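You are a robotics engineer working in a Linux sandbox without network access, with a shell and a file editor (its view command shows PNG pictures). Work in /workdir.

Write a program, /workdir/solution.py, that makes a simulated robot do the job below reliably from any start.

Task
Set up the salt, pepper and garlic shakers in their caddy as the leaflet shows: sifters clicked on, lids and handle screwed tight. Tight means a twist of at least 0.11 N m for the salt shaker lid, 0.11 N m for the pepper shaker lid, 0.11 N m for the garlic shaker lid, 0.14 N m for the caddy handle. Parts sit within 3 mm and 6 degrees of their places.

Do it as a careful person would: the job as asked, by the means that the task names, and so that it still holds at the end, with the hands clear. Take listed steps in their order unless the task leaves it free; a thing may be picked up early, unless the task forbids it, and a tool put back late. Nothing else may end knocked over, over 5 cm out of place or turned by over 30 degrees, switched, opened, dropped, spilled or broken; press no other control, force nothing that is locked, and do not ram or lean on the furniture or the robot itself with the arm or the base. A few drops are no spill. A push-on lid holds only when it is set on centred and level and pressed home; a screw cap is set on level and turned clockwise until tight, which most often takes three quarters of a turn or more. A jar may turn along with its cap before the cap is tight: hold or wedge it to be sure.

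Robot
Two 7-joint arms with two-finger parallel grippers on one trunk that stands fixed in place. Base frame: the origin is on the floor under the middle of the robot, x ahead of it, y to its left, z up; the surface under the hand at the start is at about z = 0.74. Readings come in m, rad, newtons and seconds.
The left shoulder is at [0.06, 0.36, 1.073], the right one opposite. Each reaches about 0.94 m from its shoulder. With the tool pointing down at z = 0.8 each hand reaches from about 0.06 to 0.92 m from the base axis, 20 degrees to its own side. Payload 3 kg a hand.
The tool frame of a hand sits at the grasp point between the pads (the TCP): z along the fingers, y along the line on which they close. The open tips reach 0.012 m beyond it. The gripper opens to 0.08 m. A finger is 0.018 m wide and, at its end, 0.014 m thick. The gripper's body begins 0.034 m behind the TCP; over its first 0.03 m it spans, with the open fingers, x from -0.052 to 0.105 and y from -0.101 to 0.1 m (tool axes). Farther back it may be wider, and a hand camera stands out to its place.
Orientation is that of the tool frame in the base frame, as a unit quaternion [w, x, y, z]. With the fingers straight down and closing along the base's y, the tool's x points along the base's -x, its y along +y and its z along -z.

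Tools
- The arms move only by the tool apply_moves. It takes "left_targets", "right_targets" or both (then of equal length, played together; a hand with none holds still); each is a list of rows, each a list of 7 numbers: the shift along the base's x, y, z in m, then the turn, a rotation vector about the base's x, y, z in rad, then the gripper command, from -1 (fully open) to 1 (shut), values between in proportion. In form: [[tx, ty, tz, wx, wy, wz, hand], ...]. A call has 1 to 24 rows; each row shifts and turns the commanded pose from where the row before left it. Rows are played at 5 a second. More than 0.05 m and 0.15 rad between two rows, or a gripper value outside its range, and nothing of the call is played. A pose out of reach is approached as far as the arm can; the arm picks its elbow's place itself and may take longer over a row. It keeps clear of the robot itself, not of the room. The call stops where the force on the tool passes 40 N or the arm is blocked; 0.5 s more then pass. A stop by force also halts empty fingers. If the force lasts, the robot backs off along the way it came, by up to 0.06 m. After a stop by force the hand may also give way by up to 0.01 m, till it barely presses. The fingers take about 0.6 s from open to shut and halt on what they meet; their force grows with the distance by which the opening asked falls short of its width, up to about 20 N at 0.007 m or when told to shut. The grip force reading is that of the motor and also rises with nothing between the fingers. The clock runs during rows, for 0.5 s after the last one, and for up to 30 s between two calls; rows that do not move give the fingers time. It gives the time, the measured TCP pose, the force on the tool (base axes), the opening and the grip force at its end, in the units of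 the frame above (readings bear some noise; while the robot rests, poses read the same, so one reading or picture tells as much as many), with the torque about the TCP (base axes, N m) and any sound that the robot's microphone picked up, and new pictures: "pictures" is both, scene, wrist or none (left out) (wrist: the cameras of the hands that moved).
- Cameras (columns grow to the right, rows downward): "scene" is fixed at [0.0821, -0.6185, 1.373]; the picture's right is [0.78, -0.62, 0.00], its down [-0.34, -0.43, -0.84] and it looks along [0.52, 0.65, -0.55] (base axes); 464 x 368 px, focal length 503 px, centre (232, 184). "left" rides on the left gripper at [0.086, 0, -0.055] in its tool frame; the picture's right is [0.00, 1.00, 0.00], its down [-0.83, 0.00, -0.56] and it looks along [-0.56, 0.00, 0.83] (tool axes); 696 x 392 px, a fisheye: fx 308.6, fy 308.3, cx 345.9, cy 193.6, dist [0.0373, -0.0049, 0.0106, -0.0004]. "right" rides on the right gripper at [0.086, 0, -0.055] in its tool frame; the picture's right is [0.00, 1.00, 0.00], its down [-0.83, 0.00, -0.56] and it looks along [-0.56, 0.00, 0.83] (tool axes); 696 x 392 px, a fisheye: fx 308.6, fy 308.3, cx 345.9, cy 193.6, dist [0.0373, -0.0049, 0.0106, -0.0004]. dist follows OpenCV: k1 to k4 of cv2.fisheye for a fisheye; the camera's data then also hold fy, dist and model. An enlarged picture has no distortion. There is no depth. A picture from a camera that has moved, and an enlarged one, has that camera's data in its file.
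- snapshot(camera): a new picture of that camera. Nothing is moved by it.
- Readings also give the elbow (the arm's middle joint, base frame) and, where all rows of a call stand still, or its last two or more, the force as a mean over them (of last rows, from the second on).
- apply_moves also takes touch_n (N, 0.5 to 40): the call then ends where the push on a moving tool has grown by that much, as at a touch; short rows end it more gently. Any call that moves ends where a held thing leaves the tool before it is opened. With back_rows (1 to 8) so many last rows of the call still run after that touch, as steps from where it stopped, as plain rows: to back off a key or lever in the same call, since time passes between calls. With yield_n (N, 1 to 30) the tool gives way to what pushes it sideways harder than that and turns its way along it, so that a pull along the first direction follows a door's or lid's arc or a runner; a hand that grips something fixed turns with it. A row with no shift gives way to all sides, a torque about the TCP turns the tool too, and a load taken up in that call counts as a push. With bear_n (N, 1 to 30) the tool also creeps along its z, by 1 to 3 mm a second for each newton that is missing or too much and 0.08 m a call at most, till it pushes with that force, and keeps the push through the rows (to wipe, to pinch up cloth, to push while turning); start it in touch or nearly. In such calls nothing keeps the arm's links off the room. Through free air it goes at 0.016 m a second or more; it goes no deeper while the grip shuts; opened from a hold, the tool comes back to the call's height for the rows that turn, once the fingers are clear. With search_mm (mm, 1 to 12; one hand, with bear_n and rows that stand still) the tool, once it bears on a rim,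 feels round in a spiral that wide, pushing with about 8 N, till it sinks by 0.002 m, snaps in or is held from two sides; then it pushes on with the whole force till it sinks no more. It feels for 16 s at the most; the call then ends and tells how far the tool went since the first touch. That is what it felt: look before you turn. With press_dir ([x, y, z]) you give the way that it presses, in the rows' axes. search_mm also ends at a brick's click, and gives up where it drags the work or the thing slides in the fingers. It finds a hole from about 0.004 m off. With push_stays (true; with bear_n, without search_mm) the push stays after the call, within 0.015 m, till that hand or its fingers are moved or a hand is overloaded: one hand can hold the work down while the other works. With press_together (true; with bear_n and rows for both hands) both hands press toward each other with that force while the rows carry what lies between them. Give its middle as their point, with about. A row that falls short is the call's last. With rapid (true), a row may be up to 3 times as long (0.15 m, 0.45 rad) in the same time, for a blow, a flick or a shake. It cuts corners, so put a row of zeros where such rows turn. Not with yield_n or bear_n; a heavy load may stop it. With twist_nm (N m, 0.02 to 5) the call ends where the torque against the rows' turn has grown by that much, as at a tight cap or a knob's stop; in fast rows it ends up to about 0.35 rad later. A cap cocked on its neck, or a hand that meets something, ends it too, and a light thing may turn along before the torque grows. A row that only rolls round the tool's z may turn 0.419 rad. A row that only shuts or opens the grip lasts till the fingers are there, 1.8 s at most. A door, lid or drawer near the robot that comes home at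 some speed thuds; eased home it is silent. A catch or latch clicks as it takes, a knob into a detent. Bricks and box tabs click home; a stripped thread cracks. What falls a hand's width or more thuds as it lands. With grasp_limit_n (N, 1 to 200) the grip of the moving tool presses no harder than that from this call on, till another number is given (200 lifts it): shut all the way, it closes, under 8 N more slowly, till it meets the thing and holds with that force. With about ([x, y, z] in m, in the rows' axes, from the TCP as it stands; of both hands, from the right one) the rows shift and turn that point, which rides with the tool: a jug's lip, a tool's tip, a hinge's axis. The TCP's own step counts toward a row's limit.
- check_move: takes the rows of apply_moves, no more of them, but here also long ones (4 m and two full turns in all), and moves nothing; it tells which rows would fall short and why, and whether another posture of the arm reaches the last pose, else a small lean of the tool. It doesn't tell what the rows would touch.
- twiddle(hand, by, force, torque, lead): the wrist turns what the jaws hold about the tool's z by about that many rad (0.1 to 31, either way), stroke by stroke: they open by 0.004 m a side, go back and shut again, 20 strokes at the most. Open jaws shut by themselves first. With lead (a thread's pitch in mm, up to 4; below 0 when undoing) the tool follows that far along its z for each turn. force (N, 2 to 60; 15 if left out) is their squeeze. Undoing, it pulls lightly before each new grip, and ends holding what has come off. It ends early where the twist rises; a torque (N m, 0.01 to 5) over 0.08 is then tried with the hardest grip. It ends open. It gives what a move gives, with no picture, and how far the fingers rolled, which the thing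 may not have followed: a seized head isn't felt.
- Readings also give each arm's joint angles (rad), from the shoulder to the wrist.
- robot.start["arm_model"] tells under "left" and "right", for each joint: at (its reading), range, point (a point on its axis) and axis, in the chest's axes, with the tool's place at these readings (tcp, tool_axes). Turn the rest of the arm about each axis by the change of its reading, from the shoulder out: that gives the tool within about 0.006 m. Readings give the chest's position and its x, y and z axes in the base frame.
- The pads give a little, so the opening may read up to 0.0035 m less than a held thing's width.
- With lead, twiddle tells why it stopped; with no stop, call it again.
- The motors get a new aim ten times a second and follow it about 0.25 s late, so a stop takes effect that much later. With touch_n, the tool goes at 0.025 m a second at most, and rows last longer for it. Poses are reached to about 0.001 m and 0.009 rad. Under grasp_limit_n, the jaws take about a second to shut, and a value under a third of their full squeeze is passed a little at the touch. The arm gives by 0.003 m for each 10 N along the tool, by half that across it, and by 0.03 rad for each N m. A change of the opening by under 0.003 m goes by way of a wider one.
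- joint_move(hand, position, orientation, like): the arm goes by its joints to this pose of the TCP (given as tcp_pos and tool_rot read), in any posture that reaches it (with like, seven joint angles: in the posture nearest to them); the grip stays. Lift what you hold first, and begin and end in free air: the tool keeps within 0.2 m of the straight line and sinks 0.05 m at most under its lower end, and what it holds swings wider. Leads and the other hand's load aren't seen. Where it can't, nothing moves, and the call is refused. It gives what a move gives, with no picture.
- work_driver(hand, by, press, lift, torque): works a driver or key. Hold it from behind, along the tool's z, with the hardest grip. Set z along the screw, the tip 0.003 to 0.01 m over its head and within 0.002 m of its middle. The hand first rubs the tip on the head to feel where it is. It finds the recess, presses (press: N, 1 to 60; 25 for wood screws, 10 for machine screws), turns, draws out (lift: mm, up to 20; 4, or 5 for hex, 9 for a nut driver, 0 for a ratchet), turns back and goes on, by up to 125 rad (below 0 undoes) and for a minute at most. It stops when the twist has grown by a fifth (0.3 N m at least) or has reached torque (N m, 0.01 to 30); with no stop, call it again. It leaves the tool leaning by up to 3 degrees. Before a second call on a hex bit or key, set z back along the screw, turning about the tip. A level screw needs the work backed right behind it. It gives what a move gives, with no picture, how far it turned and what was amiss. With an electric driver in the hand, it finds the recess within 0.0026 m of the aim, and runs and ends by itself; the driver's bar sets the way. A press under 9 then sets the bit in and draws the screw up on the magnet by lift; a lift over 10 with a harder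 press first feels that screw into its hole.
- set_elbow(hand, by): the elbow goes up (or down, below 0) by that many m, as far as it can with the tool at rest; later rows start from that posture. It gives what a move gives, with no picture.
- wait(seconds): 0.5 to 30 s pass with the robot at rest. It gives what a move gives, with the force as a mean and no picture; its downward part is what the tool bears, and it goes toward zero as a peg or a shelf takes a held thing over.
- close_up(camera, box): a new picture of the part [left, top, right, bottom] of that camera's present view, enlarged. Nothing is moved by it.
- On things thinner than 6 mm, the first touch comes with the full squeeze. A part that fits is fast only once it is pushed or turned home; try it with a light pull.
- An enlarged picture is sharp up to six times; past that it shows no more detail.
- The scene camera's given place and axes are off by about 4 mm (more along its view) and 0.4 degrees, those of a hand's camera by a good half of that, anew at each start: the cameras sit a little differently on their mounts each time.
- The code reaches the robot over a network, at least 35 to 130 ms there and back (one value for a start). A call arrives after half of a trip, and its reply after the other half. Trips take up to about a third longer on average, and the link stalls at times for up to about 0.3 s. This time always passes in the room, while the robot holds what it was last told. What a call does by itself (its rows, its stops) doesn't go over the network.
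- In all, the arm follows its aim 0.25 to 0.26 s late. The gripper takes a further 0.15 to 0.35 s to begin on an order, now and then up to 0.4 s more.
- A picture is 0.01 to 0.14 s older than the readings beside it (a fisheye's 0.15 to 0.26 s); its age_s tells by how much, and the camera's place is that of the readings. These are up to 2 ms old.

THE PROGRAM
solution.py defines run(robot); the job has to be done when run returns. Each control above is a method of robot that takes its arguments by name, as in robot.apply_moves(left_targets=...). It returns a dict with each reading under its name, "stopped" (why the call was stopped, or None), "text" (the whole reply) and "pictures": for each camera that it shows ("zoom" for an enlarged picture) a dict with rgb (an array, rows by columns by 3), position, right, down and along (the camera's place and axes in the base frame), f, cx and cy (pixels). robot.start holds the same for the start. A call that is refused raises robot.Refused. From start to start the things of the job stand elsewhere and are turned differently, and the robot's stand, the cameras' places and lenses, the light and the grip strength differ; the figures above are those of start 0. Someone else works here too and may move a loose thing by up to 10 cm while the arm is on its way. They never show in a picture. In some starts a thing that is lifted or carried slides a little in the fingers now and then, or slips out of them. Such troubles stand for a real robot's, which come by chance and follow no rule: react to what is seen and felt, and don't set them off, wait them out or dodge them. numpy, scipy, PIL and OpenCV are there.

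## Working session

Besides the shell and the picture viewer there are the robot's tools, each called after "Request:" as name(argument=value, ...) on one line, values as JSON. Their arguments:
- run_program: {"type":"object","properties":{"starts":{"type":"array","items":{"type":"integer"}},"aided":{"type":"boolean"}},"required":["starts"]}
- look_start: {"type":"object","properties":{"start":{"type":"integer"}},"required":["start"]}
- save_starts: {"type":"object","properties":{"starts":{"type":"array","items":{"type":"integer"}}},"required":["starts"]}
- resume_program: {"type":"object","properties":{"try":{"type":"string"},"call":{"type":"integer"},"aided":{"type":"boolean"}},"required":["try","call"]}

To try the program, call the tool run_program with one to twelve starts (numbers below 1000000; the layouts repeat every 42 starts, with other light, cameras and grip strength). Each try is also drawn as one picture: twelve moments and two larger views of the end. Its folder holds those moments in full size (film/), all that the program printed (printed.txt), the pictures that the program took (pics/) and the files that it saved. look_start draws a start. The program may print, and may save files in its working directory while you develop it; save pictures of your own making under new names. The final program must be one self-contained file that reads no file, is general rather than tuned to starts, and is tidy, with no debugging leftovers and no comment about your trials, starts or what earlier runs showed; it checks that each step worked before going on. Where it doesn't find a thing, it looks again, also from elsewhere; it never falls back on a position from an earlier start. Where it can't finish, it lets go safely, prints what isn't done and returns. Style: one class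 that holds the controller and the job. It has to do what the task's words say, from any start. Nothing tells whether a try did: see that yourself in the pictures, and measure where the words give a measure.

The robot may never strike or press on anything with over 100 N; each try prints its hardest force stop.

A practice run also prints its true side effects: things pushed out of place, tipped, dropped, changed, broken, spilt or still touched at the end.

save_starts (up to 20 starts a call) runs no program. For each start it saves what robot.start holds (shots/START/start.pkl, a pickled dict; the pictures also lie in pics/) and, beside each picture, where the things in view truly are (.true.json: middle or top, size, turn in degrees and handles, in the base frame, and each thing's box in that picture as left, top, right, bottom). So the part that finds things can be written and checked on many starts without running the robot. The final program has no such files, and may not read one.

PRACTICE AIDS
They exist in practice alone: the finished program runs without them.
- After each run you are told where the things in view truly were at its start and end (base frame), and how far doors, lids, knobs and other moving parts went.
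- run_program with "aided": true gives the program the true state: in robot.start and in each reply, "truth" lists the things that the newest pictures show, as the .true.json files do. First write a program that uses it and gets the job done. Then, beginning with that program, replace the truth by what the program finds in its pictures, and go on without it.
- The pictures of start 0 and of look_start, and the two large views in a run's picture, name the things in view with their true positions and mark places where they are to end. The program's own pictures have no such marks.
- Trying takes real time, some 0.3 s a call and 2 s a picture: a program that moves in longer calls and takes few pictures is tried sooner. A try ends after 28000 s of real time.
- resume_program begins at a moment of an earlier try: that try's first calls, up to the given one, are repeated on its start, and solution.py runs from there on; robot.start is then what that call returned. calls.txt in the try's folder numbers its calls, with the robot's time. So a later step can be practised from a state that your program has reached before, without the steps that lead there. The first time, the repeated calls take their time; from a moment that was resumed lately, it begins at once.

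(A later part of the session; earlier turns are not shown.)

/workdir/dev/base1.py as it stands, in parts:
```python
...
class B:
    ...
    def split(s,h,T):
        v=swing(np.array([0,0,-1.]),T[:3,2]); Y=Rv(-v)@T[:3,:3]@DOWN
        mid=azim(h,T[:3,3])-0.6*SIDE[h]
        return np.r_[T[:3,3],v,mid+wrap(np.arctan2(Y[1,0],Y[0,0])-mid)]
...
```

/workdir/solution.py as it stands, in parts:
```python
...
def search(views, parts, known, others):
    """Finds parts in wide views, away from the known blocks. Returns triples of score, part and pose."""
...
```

Request:
run_program(starts=[239,240,241,242,243,244,245,246,247,248,249,250])

```text
start 239: the program ran to its end; ended at 763 s after 274 calls; force stops 0; side effects: none; picture: runs/043_start239/film.png
truly, at the start (base frame, m): iron caddy middle [0.63, -0.025, 0.762], turned -90.0 degrees; salt shaker middle [0.681, 0.135, 0.795], turned -116.0 degrees; pepper shaker middle [0.764, 0.056, 0.786], turned 91.0 degrees; garlic shaker middle [0.689, 0.287, 0.791], turned 47.0 degrees; salt sifter middle [0.507, -0.124, 0.745], turned -93.0 degrees; salt shaker lid middle [0.467, -0.299, 0.753], turned 102.0 degrees; pepper sifter middle [0.698, -0.343, 0.754], turned 33.0 degrees; pepper shaker lid middle [0.595, -0.346, 0.762], turned 173.0 degrees; garlic sifter middle [0.758, -0.039, 0.745], turned 173.0 degrees; garlic shaker lid middle [0.645, -0.251, 0.762], turned 125.0 degrees; caddy handle middle [0.711, -0.268, 0.81], turned -114.0 degrees; shaker jar board middle [0.653, 0.194, 0.759], turned -88.0 degrees; shaker lid board middle [0.67, -0.247, 0.759], turned -90.0 degrees; teal towel middle [0.734, 0.403, 0.765], its own corners [[0.858, 0.378, 0.744], [0.761, 0.412, 0.741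], [0.608, 0.452, 0.741], [0.758, 0.478, 0.741]], 19% lying open; seasoning leaflet middle [0.928, 0.095, 0.873], turned -92.0 degrees
truly, at the end (base frame, m): iron caddy middle [0.631, -0.024, 0.762], turned -89.0 degrees; salt shaker middle [0.621, 0.047, 0.797], turned -91.0 degrees; pepper shaker middle [0.623, -0.025, 0.797], turned 1.0 degrees; garlic shaker middle [0.622, -0.097, 0.797], turned -90.0 degrees; salt sifter middle [0.621, 0.047, 0.84], turned -113.0 degrees; salt shaker lid middle [0.621, 0.047, 0.836], turned -82.0 degrees; pepper sifter middle [0.623, -0.025, 0.84], turned -167.0 degrees; pepper shaker lid middle [0.623, -0.025, 0.836], turned 120.0 degrees; garlic sifter middle [0.622, -0.097, 0.84], turned -85.0 degrees; garlic shaker lid middle [0.622, -0.097, 0.836], turned 21.0 degrees; caddy handle middle [0.682, -0.024, 0.832], turned -52.0 degrees
Setback: the fingers did not close on the salt sifter.
The shakers are in the caddy, the sifters are on, and the lids and the handle are tight.

start 240: the program ran to its end; ended at 792 s after 292 calls; force stops 0; side effects: none; picture: runs/043_start240/film.png
truly, at the start (base frame, m): iron caddy middle [0.63, 0.125, 0.762], turned -90.0 degrees; salt shaker middle [0.584, 0.251, 0.79], turned -84.0 degrees; pepper shaker middle [0.633, 0.472, 0.763], turned 176.0 degrees; garlic shaker middle [0.443, 0.327, 0.786], turned -52.0 degrees; salt sifter middle [0.65, -0.195, 0.754], turned -162.0 degrees; salt shaker lid middle [0.72, -0.042, 0.762], turned 91.0 degrees; pepper sifter middle [0.776, 0.148, 0.745], turned -34.0 degrees; pepper shaker lid middle [0.558, -0.052, 0.762], turned -4.0 degrees; garlic sifter middle [0.632, -0.11, 0.754], turned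 129.0 degrees; garlic shaker lid middle [0.759, 0.062, 0.753], turned -86.0 degrees; caddy handle middle [0.486, -0.105, 0.801], turned -166.0 degrees; shaker lid board middle [0.67, -0.097, 0.759], turned -90.0 degrees; shaker jar board middle [0.67, 0.34, 0.759], turned -90.0 degrees; orange t-shirt middle [0.776, -0.333, 0.772], its own corners (two of the hem, then the upper outer ends) [[0.769, -0.254, 0.741], [0.778, -0.326, 0.741], [0.676, -0.381, 0.741], [0.851, -0.278, 0.741]], the middle of its top edge [0.752, -0.417, 0.745], 20% lying open
truly, at the end (base frame, m): iron caddy middle [0.63, 0.125, 0.762], turned -90.0 degrees; salt shaker middle [0.621, 0.197, 0.797], turned -89.0 degrees; pepper shaker middle [0.621, 0.125, 0.797], turned -1.0 degrees; garlic shaker middle [0.621, 0.054, 0.797], turned -90.0 degrees; salt shaker lid middle [0.621, 0.197, 0.836], turned -87.0 degrees; pepper shaker lid middle [0.621, 0.125, 0.836], turned 177.0 degrees; garlic shaker lid middle [0.621, 0.054, 0.836], turned 75.0 degrees; caddy handle middle [0.681, 0.125, 0.832], turned 5.0 degrees; shaker jar board middle [0.67, 0.34, 0.759], turned -90.0 degrees
Setback: the pepper shaker is not where it was.
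The shakers are in the caddy, the sifters are on, and the lids and the handle are tight.

start 241: the program ran to its end; ended at 708 s after 251 calls; force stops 0; side effects: none; picture: runs/043_start241/film.png
truly, at the start (base frame, m): iron caddy middle [0.553, 0.078, 0.762], turned 178.0 degrees; salt shaker middle [0.567, 0.285, 0.795], turned -140.0 degrees; pepper shaker middle [0.775, 0.031, 0.786], turned 30.0 degrees; garlic shaker middle [0.751, 0.156, 0.792], turned -133.0 degrees; salt sifter middle [0.626, -0.276, 0.754], turned 149.0 degrees; salt shaker lid middle [0.515, -0.14, 0.758], turned -113.0 degrees; pepper sifter middle [0.836, -0.258, 0.745], turned -129.0 degrees; pepper shaker lid middle [0.758, -0.048, 0.753], turned -18.0 degrees; garlic sifter middle [0.725, -0.222, 0.754], turned 44.0 degrees; garlic shaker lid middle [0.67, -0.063, 0.753], turned -20.0 degrees; caddy handle middle [0.472, -0.3, 0.801], turned 162.0 degrees; shaker jar board middle [0.67, 0.24, 0.759], turned -90.0 degrees; shaker lid board middle [0.67, -0.197, 0.759], turned -90.0 degrees; orange t-shirt middle [0.776, -0.433, 0.772], its own corners (two of the hem, then the upper outer ends) [[0.769, -0.354, 0.741], [0.778, -0.426, 0.741], [0.676, -0.481, 0.741], [0.851, -0.378, 0.741]], the middle of its top edge [0.752, -0.517, 0.745], 20% lying open
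truly, at the end (base frame, m): iron caddy middle [0.553, 0.078, 0.762], turned 178.0 degrees; salt shaker middle [0.626, 0.085, 0.797], turned 87.0 degrees; pepper shaker middle [0.554, 0.087, 0.797], turned 89.0 degrees; garlic shaker middle [0.481, 0.09, 0.797], turned -3.0 degrees; salt sifter middle [0.626, 0.085, 0.84], turned 157.0 degrees; salt shaker lid middle [0.626, 0.085, 0.836], turned 75.0 degrees; pepper shaker lid middle [0.554, 0.087, 0.836], turned 175.0 degrees; garlic sifter middle [0.481, 0.09, 0.84], turned 82.0 degrees; garlic shaker lid middle [0.481, 0.09, 0.836], turned 80.0 degrees; caddy handle middle [0.552, 0.027, 0.832], turned 163.0 degrees
The shakers are in the caddy, the sifters are on, and the lids and the handle are tight.

start 242: the program ran to its end; ended at 724 s after 272 calls; force stops 0; side effects: none; picture: runs/043_start242/film.png
truly, at the start (base frame, m): iron caddy middle [0.674, 0.109, 0.762], turned -176.0 degrees; salt shaker middle [0.665, 0.364, 0.795], turned -103.0 degrees; pepper shaker middle [0.795, 0.344, 0.795], turned -77.0 degrees; garlic shaker middle [0.593, 0.363, 0.795], turned -59.0 degrees; salt sifter middle [0.812, -0.128, 0.754], turned -137.0 degrees; salt shaker lid middle [0.616, -0.107, 0.762], turned -116.0 degrees; pepper sifter middle [0.83, 0.096, 0.745], turned 112.0 degrees; pepper shaker lid middle [0.588, -0.02, 0.753], turned 165.0 degrees; garlic sifter middle [0.826, -0.195, 0.754], turned 104.0 degrees; garlic shaker lid middle [0.583, -0.238, 0.759], turned 11.0 degrees; caddy handle middle [0.695, -0.184, 0.81], turned 0.0 degrees; shaker jar board middle [0.714, 0.295, 0.759], turned -97.0 degrees; shaker lid board middle [0.72, -0.147, 0.759],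 turned -90.0 degrees; orange t-shirt middle [0.826, -0.383, 0.772], its own corners (two of the hem, then the upper outer ends) [[0.819, -0.304, 0.741], [0.828, -0.376, 0.741], [0.726, -0.432, 0.741], [0.901, -0.328, 0.741]], the middle of its top edge [0.801, -0.467, 0.745], 20% lying open; teal towel middle [0.785, 0.502, 0.765], its own corners [[0.908, 0.478, 0.744], [0.812, 0.512, 0.741], [0.658, 0.552, 0.741], [0.808, 0.578, 0.741]], 19% lying open
truly, at the end (base frame, m): iron caddy middle [0.673, 0.108, 0.762], turned -176.0 degrees; salt shaker middle [0.744, 0.122, 0.797], turned -88.0 degrees; pepper shaker middle [0.673, 0.116, 0.797], turned -85.0 degrees; garlic shaker middle [0.602, 0.111, 0.797], turned -86.0 degrees; salt shaker lid middle [0.744, 0.122, 0.836], turned 57.0 degrees; pepper shaker lid middle [0.673, 0.116, 0.836], turned -17.0 degrees; garlic sifter middle [0.602, 0.111, 0.84], turned 97.0 degrees; garlic shaker lid middle [0.602, 0.111, 0.836], turned -162.0 degrees; caddy handle middle [0.677, 0.057, 0.832], turned 4.0 degrees
The shakers are in the caddy, the sifters are on, and the lids and the handle are tight.

start 243: the program ran to its end; ended at 736 s after 292 calls; force stops 0; side effects: none; picture: runs/043_start243/film.png
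truly, at the start (base frame, m): iron caddy middle [0.73, -0.025, 0.762], turned -90.0 degrees; salt shaker middle [0.785, 0.3, 0.786], turned -48.0 degrees; pepper shaker middle [0.827, 0.126, 0.795], turned 93.0 degrees; garlic shaker middle [0.639, 0.208, 0.795], turned 121.0 degrees; salt sifter middle [0.799, -0.284, 0.754], turned 32.0 degrees; salt shaker lid middle [0.614, -0.193, 0.753], turned 116.0 degrees; pepper sifter middle [0.765, -0.345, 0.754], turned -150.0 degrees; pepper shaker lid middle [0.616, -0.047, 0.753], turned -1.0 degrees; garlic sifter middle [0.674, -0.345, 0.754], turned 147.0 degrees; garlic shaker lid middle [0.884, -0.041, 0.753], turned -150.0 degrees; caddy handle middle [0.693, -0.256, 0.81], turned -131.0 degrees; shaker jar board middle [0.77, 0.19, 0.759], turned -90.0 degrees
truly, at the end (base frame, m): iron caddy middle [0.73, -0.025, 0.762], turned -90.0 degrees; salt shaker middle [0.721, 0.048, 0.797], turned 0.0 degrees; pepper shaker middle [0.722, -0.025, 0.797], turned -180.0 degrees; garlic shaker middle [0.721, -0.097, 0.797], turned -180.0 degrees; salt shaker lid middle [0.721, 0.048, 0.836], turned 4.0 degrees; pepper shaker lid middle [0.722, -0.025, 0.836], turned -112.0 degrees; garlic shaker lid middle [0.721, -0.097, 0.836], turned 9.0 degrees; caddy handle middle [0.781, -0.025, 0.832], turned -128.0 degrees
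Setback: the caddy handle slipped out of the fingers.
The shakers are in the caddy, the sifters are on, and the lids and the handle are tight.

start 244: the program ran to its end; ended at 862 s after 332 calls; force stops 0; side effects: none; picture: runs/043_start244/film.png
truly, at the start (base frame, m): iron caddy middle [0.751, 0.025, 0.762], turned 7.0 degrees; salt shaker middle [0.792, 0.298, 0.795], turned -49.0 degrees; pepper shaker middle [0.641, 0.338, 0.79], turned -19.0 degrees; garlic shaker middle [0.612, 0.106, 0.763], turned -34.0 degrees; salt sifter middle [0.568, -0.01, 0.745], turned -42.0 degrees; salt shaker lid middle [0.543, -0.081, 0.753], turned 70.0 degrees; pepper sifter middle [0.541, 0.086, 0.745], turned 107.0 degrees; pepper shaker lid middle [0.73, -0.296, 0.762], turned -138.0 degrees; garlic sifter middle [0.819, -0.184, 0.754], turned 47.0 degrees; garlic shaker lid middle [0.652, -0.281, 0.762], turned 43.0 degrees; caddy handle middle [0.793, -0.118, 0.81], turned 114.0 degrees; shaker jar board middle [0.722, 0.243, 0.759], turned -88.0 degrees; teal towel middle [0.784, 0.453, 0.765], its own corners [[0.908, 0.428, 0.744], [0.811, 0.462, 0.741], [0.658, 0.502, 0.741], [0.808, 0.528, 0.741]], 19% lying open; shaker lid board middle [0.734, -0.198, 0.759], turned -93.0 degrees
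truly, at the end (base frame, m): iron caddy middle [0.75, 0.026, 0.762], turned 8.0 degrees; salt shaker middle [0.68, 0.007, 0.797], turned 7.0 degrees; pepper shaker middle [0.751, 0.017, 0.797], turned 8.0 degrees; garlic shaker middle [0.822, 0.028, 0.797], turned 98.0 degrees; salt shaker lid middle [0.68, 0.007, 0.836], turned -114.0 degrees; pepper shaker lid middle [0.751, 0.017, 0.836], turned 37.0 degrees; garlic shaker lid middle [0.822, 0.028, 0.836], turned -112.0 degrees; caddy handle middle [0.743, 0.076, 0.832], turned 117.0 degrees
The shakers are in the caddy, the sifters are on, and the lids and the handle are tight.

start 245: the program ran to its end; ended at 994 s after 384 calls; force stops 0; side effects: none; picture: runs/043_start245/film.png
truly, at the start (base frame, m): iron caddy middle [0.762, -0.011, 0.762], turned 0.0 degrees; salt shaker middle [0.757, 0.344, 0.763], turned -93.0 degrees; pepper shaker middle [0.785, 0.131, 0.795], turned -177.0 degrees; garlic shaker middle [0.706, 0.175, 0.795], turned 88.0 degrees; salt sifter middle [0.754, -0.143, 0.753], turned 125.0 degrees; salt shaker lid middle [0.769, -0.286, 0.762], turned -12.0 degrees; pepper sifter middle [0.869, -0.342, 0.754], turned 127.0 degrees; pepper shaker lid middle [0.753, -0.356, 0.76], turned 2.0 degrees; garlic sifter middle [0.6, -0.049, 0.745], turned -142.0 degrees; garlic shaker lid middle [0.866, -0.259, 0.762], turned 145.0 degrees; caddy handle middle [0.821, -0.123, 0.801], turned -140.0 degrees; shaker jar board middle [0.76, 0.197, 0.759], turned -96.0 degrees; teal towel middle [0.834, 0.403, 0.765], its own corners [[0.958, 0.378, 0.744], [0.861, 0.412, 0.741], [0.708, 0.452, 0.741], [0.858, 0.478, 0.741]], 19% lying open; shaker lid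 board middle [0.77, -0.247, 0.759], turned -90.0 degrees; orange t-shirt middle [0.876, -0.483, 0.772], its own corners (two of the hem, then the upper outer ends) [[0.869, -0.404, 0.741], [0.878, -0.476, 0.741], [0.776, -0.531, 0.741], [0.951, -0.428, 0.741]], the middle of its top edge [0.852, -0.567, 0.745], 20% lying open
truly, at the end (base frame, m): iron caddy middle [0.762, -0.011, 0.762], turned 0.0 degrees; salt shaker middle [0.69, -0.02, 0.797], turned 0.0 degrees; pepper shaker middle [0.762, -0.019, 0.797], turned 179.0 degrees; garlic shaker middle [0.834, -0.021, 0.797], turned 88.0 degrees; salt shaker lid middle [0.69, -0.02, 0.836], turned 147.0 degrees; pepper shaker lid middle [0.762, -0.019, 0.836], turned -80.0 degrees; garlic shaker lid middle [0.834, -0.021, 0.836], turned -13.0 degrees; caddy handle middle [0.762, 0.04, 0.832], turned -136.0 degrees
Setback: the caddy handle slipped out of the fingers.
The shakers are in the caddy, the sifters are on, and the lids and the handle are tight.

start 246: the program ran to its end; ended at 844 s after 341 calls; force stops 0; side effects: none; picture: runs/043_start246/film.png
truly, at the start (base frame, m): iron caddy middle [0.753, -0.063, 0.762], turned -95.0 degrees; salt shaker middle [0.89, -0.085, 0.786], turned -14.0 degrees; pepper shaker middle [0.849, 0.198, 0.795], turned 172.0 degrees; garlic shaker middle [0.796, 0.106, 0.795], turned -129.0 degrees; salt sifter middle [0.608, -0.199, 0.745], turned -17.0 degrees; salt shaker lid middle [0.72, -0.394, 0.762], turned -122.0 degrees; pepper sifter middle [0.59, 0.016, 0.745], turned 97.0 degrees; pepper shaker lid middle [0.587, -0.072, 0.753], turned -72.0 degrees; garlic sifter middle [0.489, -0.265, 0.745], turned 61.0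 degrees; garlic shaker lid middle [0.779, -0.295, 0.762], turned 175.0 degrees; caddy handle middle [0.681, -0.265, 0.81], turned 161.0 degrees; shaker jar board middle [0.772, 0.147, 0.759], turned -91.0 degrees; shaker lid board middle [0.77, -0.297, 0.759], turned -90.0 degrees; teal towel middle [0.835, 0.352, 0.765], its own corners [[0.958, 0.328, 0.744], [0.862, 0.362, 0.741], [0.708, 0.402, 0.741], [0.858, 0.428, 0.741]], 19% lying open
truly, at the end (base frame, m): iron caddy middle [0.753, -0.064, 0.762], turned -95.0 degrees; salt shaker middle [0.749, 0.009, 0.797], turned -4.0 degrees; pepper shaker middle [0.744, -0.062, 0.797], turned 175.0 degrees; garlic shaker middle [0.737, -0.135, 0.797], turned -95.0 degrees; salt sifter middle [0.749, 0.009, 0.84], turned 65.0 degrees; salt shaker lid middle [0.749, 0.009, 0.836], turned 54.0 degrees; pepper sifter middle [0.744, -0.062, 0.84], turned 161.0 degrees; pepper shaker lid middle [0.744, -0.062, 0.836], turned 84.0 degrees; garlic sifter middle [0.737, -0.135, 0.84], turned 57.0 degrees; garlic shaker lid middle [0.737, -0.135, 0.836], turned 87.0 degrees; caddy handle middle [0.803, -0.068, 0.832], turned 168.0 degrees
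Setback: the pepper shaker slipped out of the fingers.
The shakers are in the caddy, the sifters are on, and the lids and the handle are tight.

start 247: the program ran to its end; ended at 685 s after 251 calls; force stops 0; side effects: none; picture: runs/043_start247/film.png
truly, at the start (base frame, m): iron caddy middle [0.479, 0.046, 0.762], turned 174.0 degrees; salt shaker middle [0.648, 0.036, 0.786], turned -170.0 degrees; pepper shaker middle [0.657, 0.346, 0.786], turned -134.0 degrees; garlic shaker middle [0.748, 0.065, 0.786], turned 81.0 degrees; salt sifter middle [0.828, -0.296, 0.745], turned 18.0 degrees; salt shaker lid middle [0.744, -0.053, 0.753], turned 67.0 degrees; pepper sifter middle [0.618, -0.184, 0.754], turned 43.0 degrees; pepper shaker lid middle [0.405, -0.158, 0.753], turned -128.0 degrees; garlic sifter middle [0.755, -0.174, 0.754], turned 120.0 degrees; garlic shaker lid middle [0.671, -0.267, 0.762], turned 71.0 degrees; caddy handle middle [0.803, 0.003, 0.801], turned -14.0 degrees; shaker lid board middle [0.67, -0.197, 0.759], turned -90.0 degrees; orange t-shirt middle [0.776, -0.433, 0.772], its own corners (two of the hem, then the upper outer ends) [[0.769, -0.354, 0.741], [0.778, -0.426, 0.741], [0.676, -0.482, 0.741], [0.851, -0.378, 0.741]], the middle of its top edge [0.751, -0.517, 0.745], 20% lying open; shaker jar board middle [0.675, 0.234, 0.759], turned -91.0 degrees
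truly, at the end (base frame, m): iron caddy middle [0.478, 0.045, 0.762], turned 174.0 degrees; salt shaker middle [0.55, 0.047, 0.797], turned 174.0 degrees; pepper shaker middle [0.48, 0.054, 0.797], turned 174.0 degrees; garlic shaker middle [0.409, 0.061, 0.797], turned 84.0 degrees; salt shaker lid middle [0.55, 0.047, 0.836], turned -134.0 degrees; pepper sifter middle [0.48, 0.054, 0.84], turned 42.0 degrees; pepper shaker lid middle [0.48, 0.054, 0.836], turned 146.0 degrees; garlic shaker lid middle [0.409, 0.061, 0.836], turned -107.0 degrees; caddy handle middle [0.473, -0.006, 0.832], turned -11.0 degrees
The shakers are in the caddy, the sifters are on, and the lids and the handle are tight.

start 248: the program ran to its end; ended at 991 s after 365 calls; force stops 0; side effects: none; picture: runs/043_start248/film.png
truly, at the start (base frame, m): iron caddy middle [0.68, 0.075, 0.762], turned -90.0 degrees; salt shaker middle [0.717, 0.374, 0.792], turned -136.0 degrees; pepper shaker middle [0.821, 0.121, 0.786], turned -88.0 degrees; garlic shaker middle [0.531, 0.179, 0.786], turned 66.0 degrees; salt sifter middle [0.755, -0.064, 0.754], turned -4.0 degrees; salt shaker lid middle [0.726, -0.136, 0.762], turned -86.0 degrees; pepper sifter middle [0.556, 0.067, 0.745], turned -17.0 degrees; pepper shaker lid middle [0.736, -0.236, 0.762], turned 39.0 degrees; garlic sifter middle [0.794, 0.004, 0.745], turned 28.0 degrees; garlic shaker lid middle [0.592, -0.229, 0.762], turned 174.0 degrees; caddy handle middle [0.556, -0.104, 0.801], turned 77.0 degrees; shaker jar board middle [0.739, 0.294, 0.759], turned -87.0 degrees; shaker lid board middle [0.72, -0.147, 0.759], turned -90.0 degrees; teal towel middle [0.784, 0.503, 0.765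], its own corners [[0.908, 0.478, 0.744], [0.811, 0.512, 0.741], [0.658, 0.552, 0.741], [0.808, 0.578, 0.741]], 19% lying open; seasoning leaflet middle [0.99, 0.075, 0.873], turned -90.0 degrees
truly, at the end (base frame, m): iron caddy middle [0.68, 0.075, 0.762], turned -90.0 degrees; salt shaker middle [0.672, 0.148, 0.797], turned -179.0 degrees; pepper shaker middle [0.672, 0.075, 0.797], turned -178.0 degrees; garlic shaker middle [0.671, 0.004, 0.797], turned 1.0 degrees; salt shaker lid middle [0.672, 0.148, 0.836], turned 77.0 degrees; pepper shaker lid middle [0.672, 0.075, 0.836], turned -45.0 degrees; garlic shaker lid middle [0.671, 0.004, 0.836], turned -4.0 degrees; caddy handle middle [0.731, 0.075, 0.832], turned 101.0 degrees
Setback: the caddy handle slipped out of the fingers.
Setback: the caddy handle slipped out of the fingers.
The shakers are in the caddy, the sifters are on, and the lids and the handle are tight.

start 249: the program ran to its end; ended at 766 s after 283 calls; force stops 0; side effects: none; picture: runs/043_start249/film.png
truly, at the start (base frame, m): iron caddy middle [0.627, 0.036, 0.762], turned -90.0 degrees; salt shaker middle [0.571, 0.304, 0.795], turned -162.0 degrees; pepper shaker middle [0.666, 0.336, 0.79], turned 113.0 degrees; garlic shaker middle [0.57, 0.192, 0.795], turned 133.0 degrees; salt sifter middle [0.634, -0.181, 0.754], turned 104.0 degrees; salt shaker lid middle [0.743, 0.002, 0.753], turned 50.0 degrees; pepper sifter middle [0.585, -0.26, 0.754], turned 39.0 degrees; pepper shaker lid middle [0.514, -0.113, 0.753], turned 93.0 degrees; garlic sifter middle [0.751, 0.079, 0.745], turned -19.0 degrees; garlic shaker lid middle [0.743, -0.104, 0.762], turned 176.0 degrees; caddy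 handle middle [0.887, -0.204, 0.801], turned 14.0 degrees; shaker jar board middle [0.67, 0.24, 0.759], turned -90.0 degrees; shaker lid board middle [0.67, -0.197, 0.759], turned -90.0 degrees; orange t-shirt middle [0.776, -0.433, 0.772], its own corners (two of the hem, then the upper outer ends) [[0.769, -0.354, 0.741], [0.778, -0.426, 0.741], [0.676, -0.481, 0.741], [0.851, -0.378, 0.741]], the middle of its top edge [0.752, -0.517, 0.745], 20% lying open
truly, at the end (base frame, m): iron caddy middle [0.627, 0.036, 0.762], turned -90.0 degrees; salt shaker middle [0.619, 0.108, 0.797], turned 178.0 degrees; pepper shaker middle [0.619, 0.036, 0.797], turned -1.0 degrees; garlic shaker middle [0.618, -0.036, 0.797], turned 89.0 degrees; salt shaker lid middle [0.619, 0.108, 0.836], turned -31.0 degrees; pepper shaker lid middle [0.619, 0.036, 0.836], turned 179.0 degrees; garlic sifter middle [0.618, -0.036, 0.84], turned 19.0 degrees; garlic shaker lid middle [0.618, -0.036, 0.836], turned 85.0 degrees; caddy handle middle [0.678, 0.036, 0.832], turned 17.0 degrees
Setback: the garlic shaker cannot be made out in the fingers.
The shakers are in the caddy, the sifters are on, and the lids and the handle are tight.

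start 250: the program ran to its end; ended at 733 s after 275 calls; force stops 0; side effects: none; picture: runs/043_start250/film.png
truly, at the start (base frame, m): iron caddy middle [0.68, -0.075, 0.762], turned -90.0 degrees; salt shaker middle [0.727, 0.285, 0.763], turned -98.0 degrees; pepper shaker middle [0.771, 0.083, 0.795], turned 76.0 degrees; garlic shaker middle [0.811, 0.187, 0.795], turned 38.0 degrees; salt sifter middle [0.774, -0.328, 0.754], turned -10.0 degrees; salt shaker lid middle [0.551, -0.129, 0.753], turned -121.0 degrees; pepper sifter middle [0.811, -0.149, 0.745], turned -171.0 degrees; pepper shaker lid middle [0.652, -0.386, 0.762], turned -105.0 degrees; garlic sifter middle [0.47, -0.213, 0.745], turned -147.0 degrees; garlic shaker lid middle [0.682, -0.235, 0.762], turned 5.0 degrees; caddy handle middle [0.479, -0.282, 0.801], turned 79.0 degrees; shaker jar board middle [0.72, 0.14, 0.759], turned -90.0 degrees; teal towel middle [0.784, 0.353, 0.765], its own corners [[0.908, 0.329, 0.744], [0.811, 0.362, 0.741], [0.658, 0.402, 0.741], [0.808, 0.428, 0.741]], 19% lying open; shaker lid board middle [0.731, -0.308, 0.759], turned -95.0 degrees
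truly, at the end (base frame, m): iron caddy middle [0.68, -0.075, 0.762], turned -90.0 degrees; salt shaker middle [0.672, -0.002, 0.797], turned -90.0 degrees; pepper shaker middle [0.671, -0.075, 0.797], turned 89.0 degrees; garlic shaker middle [0.672, -0.147, 0.797], turned 0.0 degrees; salt sifter middle [0.672, -0.002, 0.84], turned 109.0 degrees; salt shaker lid middle [0.672, -0.002, 0.836], turned 128.0 degrees; pepper sifter middle [0.671, -0.075, 0.84], turned 165.0 degrees; pepper shaker lid middle [0.671, -0.075, 0.836], turned 74.0 degrees; garlic sifter middle [0.672, -0.147, 0.84], turned -153.0 degrees; garlic shaker lid middle [0.672, -0.147, 0.836], turned -174.0 degrees; caddy handle middle [0.731, -0.074, 0.832], turned 79.0 degrees
The shakers are in the caddy, the sifters are on, and the lids and the handle are tight.
```

```bash
cd /workdir; md5sum solution.py; sed -n '/= caddy handle/,$p' runs/036_start205/log.txt | grep -v refit | cut -c1-170 | head -24; echo; cat runs/03[0-9]_*/log.txt | grep -E "slipped" | cut -c1-100; for s in 243 245 248; do echo $s; tail -n 135 runs/043_start$s/calls.txt | awk '{printf "%s:%s ", $1, substr($4,1,2)}' | sed 's/.*tw \(.*tw.*\)/\1/' | cut -c1-10 >/dev/null; grep -n twiddle runs/043_start$s/calls.txt | awk '{printf "%s@%s ", $1, $2}'; echo; done
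python - <<'E'
import glob,re,numpy as np,collections
# how far each kind of part slid between grasp and the look at it in the fingers
d=collections.defaultdict(list)
for f in glob.glob('/workdir/runs/03[0-9]_*/log.txt'):
    h=None
    for l in open(f):
        m=re.search(r'plan (.*?) c[\d.]+ \w+ \w+ h([\d.]+) lam(-?\d+)',l)
        if m: last=(m[1],float(m[2]),int(m[3]))
        if 'reach_for off' in l: h=last
        m=re.search(r'measure_held True.*tcp-in-part\((\S+) (\S+) (\S+)\)',l)
        if m and h and abs(h[2])<30:
            k='lid' if 'lid' in h[0] else h[0].split()[-1]; d[k].append(float(m[3])-h[1]); h=None
for k,v in d.items(): v=np.array(v); print(k,len(v),'median %.1f'%np.median(v),'slid>4:',np.sort(v[v>4]).round(0))
E
```

```text
dcde4ff95a9628dcef596894e401c27c  solution.py
#220 [572] advance ======== caddy handle
  #220 plan caddy handle c2.7 right seat_goals h108.5 lam15 lean15 tw-0.90 st0.691  1.1s
#220 [572] approach caddy handle
  #223 inspect at(802.2 3.1 801.5) t0.0 s0.80 
  #223 plan caddy handle c2.4 right seat_goals h108.5 lam15 lean15 tw-0.90 st0.690  
  #225 inspect at(802.4 3.3 801.5) t0.0 s0.81 
   #226 [583] apply_m right p[0.7996, 0.0034, 0.859] F[-0.2, -0.3, 0.5] M[0.0, 0.02, -0.05] w0.0429 
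   #227 [584] apply_m right p[0.8026, 0.0027, 0.8481] F[0.6, -0.2, 0.7] M[-0.03, 0.02, -0.04] w0.0429 
  #227 reach_for off(0.2 -0.6 -0.4)  
  #228 set_grip 0.0294  
   #229 [587] apply_m right p[0.8043, 0.0023, 0.8781] F[0.1, -0.4, 0.2] M[0.01, 0.01, 0.0] w0.0 stopped in row 3 (right hand): the held thing left the tool
!! #229 [587] note: the caddy handle slipped out of the fingers best 0.00
  #230 set_grip 0.0119  
#232 [592] advance ======== caddy handle
   #234 [597] joint_m right p[0.3593, -0.4198, 1.0499] F[0.0, -0.6, 0.0] M[0.0, 0.03, 0.02] w0.0119 
   #235 [599] joint_m left p[0.6004, 0.2196, 1.0502] F[0.7, -0.3, 0.6] M[0.0, 0.03, 0.0] w0.0788 
  #237 find caddy handle  at(803.8 8.1 801.5) t0.0 s0.74 
  #237 plan caddy handle c2.6 left seat_goals h108.5 lam7 lean8 tw1.06 st0.710  
#237 [602] approach caddy handle
  #240 inspect at(802.8 8.0 801.5) t0.0 s0.84 
  #240 plan caddy handle c2.4 left seat_goals h108.5 lam7 lean8 tw1.07 st0.709  
  #242 inspect at(802.6 8.0 801.5) t0.0 s0.88 
   #243 [612] apply_m left p[0.802, 0.006, 0.8548] F[-0.4, -0.8, 0.1] M[0.0, -0.01, 0.04] w0.0428 
   #244 [613] apply_m left p[0.8027, 0.0077, 0.8491] F[-0.4, 1.1, 0.2] M[0.01, 0.04, -0.01] w0.0428 

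!! #229 [622] note: the garlic sifter slipped out of the fingers best 0.00
!! #21 [65] note: the salt shaker slipped out of the fingers best 0.00
!! #92 [180] note: the garlic shaker slipped out of the fingers best 0.00
!! #174 [372] note: the pepper sifter slipped out of the fingers best 0.00
!! #23 [63] note: the salt shaker slipped out of the fingers best 0.00
!! #79 [172] note: the pepper shaker slipped out of the fingers best 0.00
!! #140 [275] note: the garlic shaker slipped out of the fingers best 0.00
!! #246 [533] note: the salt sifter slipped out of the fingers best 0.00
!! #353 [849] note: the pepper sifter slipped out of the fingers best 0.00
!! #43 [88] note: the pepper shaker slipped out of the fingers best 0.00
!! #77 [137] note: the garlic shaker slipped out of the fingers best 0.00
!! #178 [334] note: the garlic sifter slipped out of the fingers best 0.00
!! #216 [408] note: the salt shaker lid slipped out of the fingers best 0.00
!! #271 [612] note: the garlic shaker lid slipped out of the fingers best 0.00
!! #51 [114] note: the pepper shaker slipped out of the fingers best 0.00
!! #102 [257] note: the garlic shaker slipped out of the fingers best 0.00
!! #139 [335] note: the pepper sifter slipped out of the fingers best 0.00
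!! #167 [394] note: the garlic sifter slipped out of the fingers best 0.00
!! #264 [696] note: the pepper shaker lid slipped out of the fingers best 0.00
!! #361 [967] note: the garlic shaker lid slipped out of the fingers best 0.00
!! #62 [122] note: the garlic shaker slipped out of the fingers best 0.00
!! #180 [346] note: the salt shaker lid slipped out of the fingers best 0.00
!! #42 [90] note: the pepper shaker slipped out of the fingers best 0.00
!! #119 [256] note: the garlic shaker slipped out of the fingers best 0.00
!! #195 [405] note: the pepper sifter slipped out of the fingers best 0.00
!! #259 [547] note: the salt shaker lid slipped out of the fingers best 0.00
!! #23 [63] note: the garlic shaker slipped out of the fingers best 0.00
!! #57 [116] note: the pepper shaker slipped out of the fingers best 0.00
!! #192 [383] note: the garlic sifter slipped out of the fingers best 0.00
!! #311 [656] note: the garlic shaker lid slipped out of the fingers best 0.00
!! #338 [767] note: the pepper shaker lid slipped out of the fingers best 0.00
!! #368 [887] note: the salt shaker lid slipped out of the fingers best 0.00
!! #447 [1100] note: the caddy handle slipped out of the fingers best 0.00
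!! #23 [62] note: the salt shaker slipped out of the fingers best 0.00
!! #57 [133] note: the pepper shaker slipped out of the fingers best 0.00
!! #148 [327] note: the salt sifter slipped out of the fingers best 0.00
!! #172 [372] note: the pepper sifter slipped out of the fingers best 0.00
!! #269 [656] note: the pepper shaker lid slipped out of the fingers best 0.00
!! #101 [268] note: the salt shaker slipped out of the fingers best 0.00
!! #250 [593] note: the caddy handle slipped out of the fingers best 0.00
!! #229 [587] note: the caddy handle slipped out of the fingers best 0.00
!! #48 [98] note: the pepper shaker slipped out of the fingers best 0.00
243
188:188@401.0 215:215@500.4 246:246@584.2 287:287@690.5 288:288@729.2 
245
302:302@721.2 330:330@814.1 379:379@937.1 380:380@987.5 
248
158:158@388.0 188:188@491.3 215:215@583.1 360:360@943.2 361:361@984.1 
shaker 186 median 0.0 slid>4: [ 4.  5.  6.  6.  6.  7. 10.]
sifter 220 median 0.4 slid>4: []
lid 179 median 0.6 slid>4: []
handle 61 median 0.4 slid>4: []
```

```bash
cd /workdir && md5sum solution.py && wc -l solution.py && python3 -c "import ast;t=ast.parse(open('solution.py').read());print([ (type(n).__name__, getattr(n,'name','')) for n in t.body if isinstance(n,(ast.ClassDef,ast.FunctionDef))])" && grep -nE "open\(|pickle|truth|imwrite|\.save\(|np\.load|trace" solution.py | head
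```

```text
dcde4ff95a9628dcef596894e401c27c  solution.py
1783 solution.py
[('FunctionDef', 'unit'), ('FunctionDef', 'wrap'), ('FunctionDef', 'turn'), ('FunctionDef', 'turn_vector'), ('FunctionDef', 'swing'), ('FunctionDef', 'frame'), ('FunctionDef', 'moved'), ('FunctionDef', 'turned'), ('FunctionDef', 'place'), ('FunctionDef', 'local'), ('FunctionDef', 'tilt'), ('FunctionDef', 'middle'), ('FunctionDef', 'ring'), ('FunctionDef', 'box'), ('FunctionDef', 'drum'), ('FunctionDef', 'blocks'), ('FunctionDef', 'resting'), ('FunctionDef', 'gripper_blocks'), ('FunctionDef', 'solids'), ('FunctionDef', 'gaps'), ('FunctionDef', 'hidden'), ('FunctionDef', 'chroma'), ('FunctionDef', 'tints'), ('FunctionDef', 'features'), ('FunctionDef', 'white_balance'), ('FunctionDef', 'make_view'), ('FunctionDef', 'fisheye_factor'), ('FunctionDef', 'project'), ('FunctionDef', 'on_level'), ('FunctionDef', 'sample'), ('FunctionDef', 'shows'), ('FunctionDef', 'edge_rows'), ('FunctionDef', 'path_edges'), ('FunctionDef', 'circle_edges'), ('FunctionDef', 'silhouette'), ('FunctionDef', 'jar_face'), ('FunctionDef', 'caddy_tags'), ('FunctionDef', 'caddy_rim'), ('FunctionDef', 'facing_quarters'), ('FunctionDef', 'outline'), ('FunctionDef', 'find_edges'), ('FunctionDef', 'robust_step'), ('FunctionDef', 'fit'), ('FunctionDef', 'cells'), ('FunctionDef', 'on_table'), ('FunctionDef', 'from_above'), ('FunctionDef', 'blend'), ('FunctionDef', 'along_lines'), ('FunctionDef', 'strongest'), ('FunctionDef', 'find_leaflet'), ('FunctionDef', 'find_boards'), ('FunctionDef', 'cloth_heights'), ('FunctionDef', 'patches'), ('FunctionDef', 'footprint'), ('FunctionDef', 'through'), ('FunctionDef', 'colour_seeds'), ('FunctionDef', 'handle_colours'), ('FunctionDef', 'peaks'), ('FunctionDef', 'handle_seeds'), ('FunctionDef', 'upside_down'),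 ('FunctionDef', 'greyness'), ('FunctionDef', 'plausible'), ('FunctionDef', 'alike'), ('FunctionDef', 'best_fit'), ('FunctionDef', 'variants'), ('FunctionDef', 'right_way_up'), ('FunctionDef', 'search'), ('FunctionDef', 'tool'), ('FunctionDef', 'leaning'), ('FunctionDef', 'backed'), ('FunctionDef', 'raised'), ('FunctionDef', 'shoulder'), ('FunctionDef', 'wrist'), ('FunctionDef', 'stretch'), ('FunctionDef', 'twist'), ('FunctionDef', 'overbend'), ('FunctionDef', 'posture'), ('FunctionDef', 'path'), ('FunctionDef', 'skin'), ('FunctionDef', 'hand_points'), ('FunctionDef', 'hand_solids'), ('FunctionDef', 'forearm_points'), ('FunctionDef', 'grasps'), ('FunctionDef', 'own_side'), ('FunctionDef', 'differ'), ('FunctionDef', 'within'), ('FunctionDef', 'spins'), ('FunctionDef', 'grasps_round'), ('FunctionDef', 'spun_like'), ('FunctionDef', 'squared'), ('FunctionDef', 'levelled'), ('FunctionDef', 'flattened'), ('ClassDef', 'Job'), ('FunctionDef', 'run')]
```

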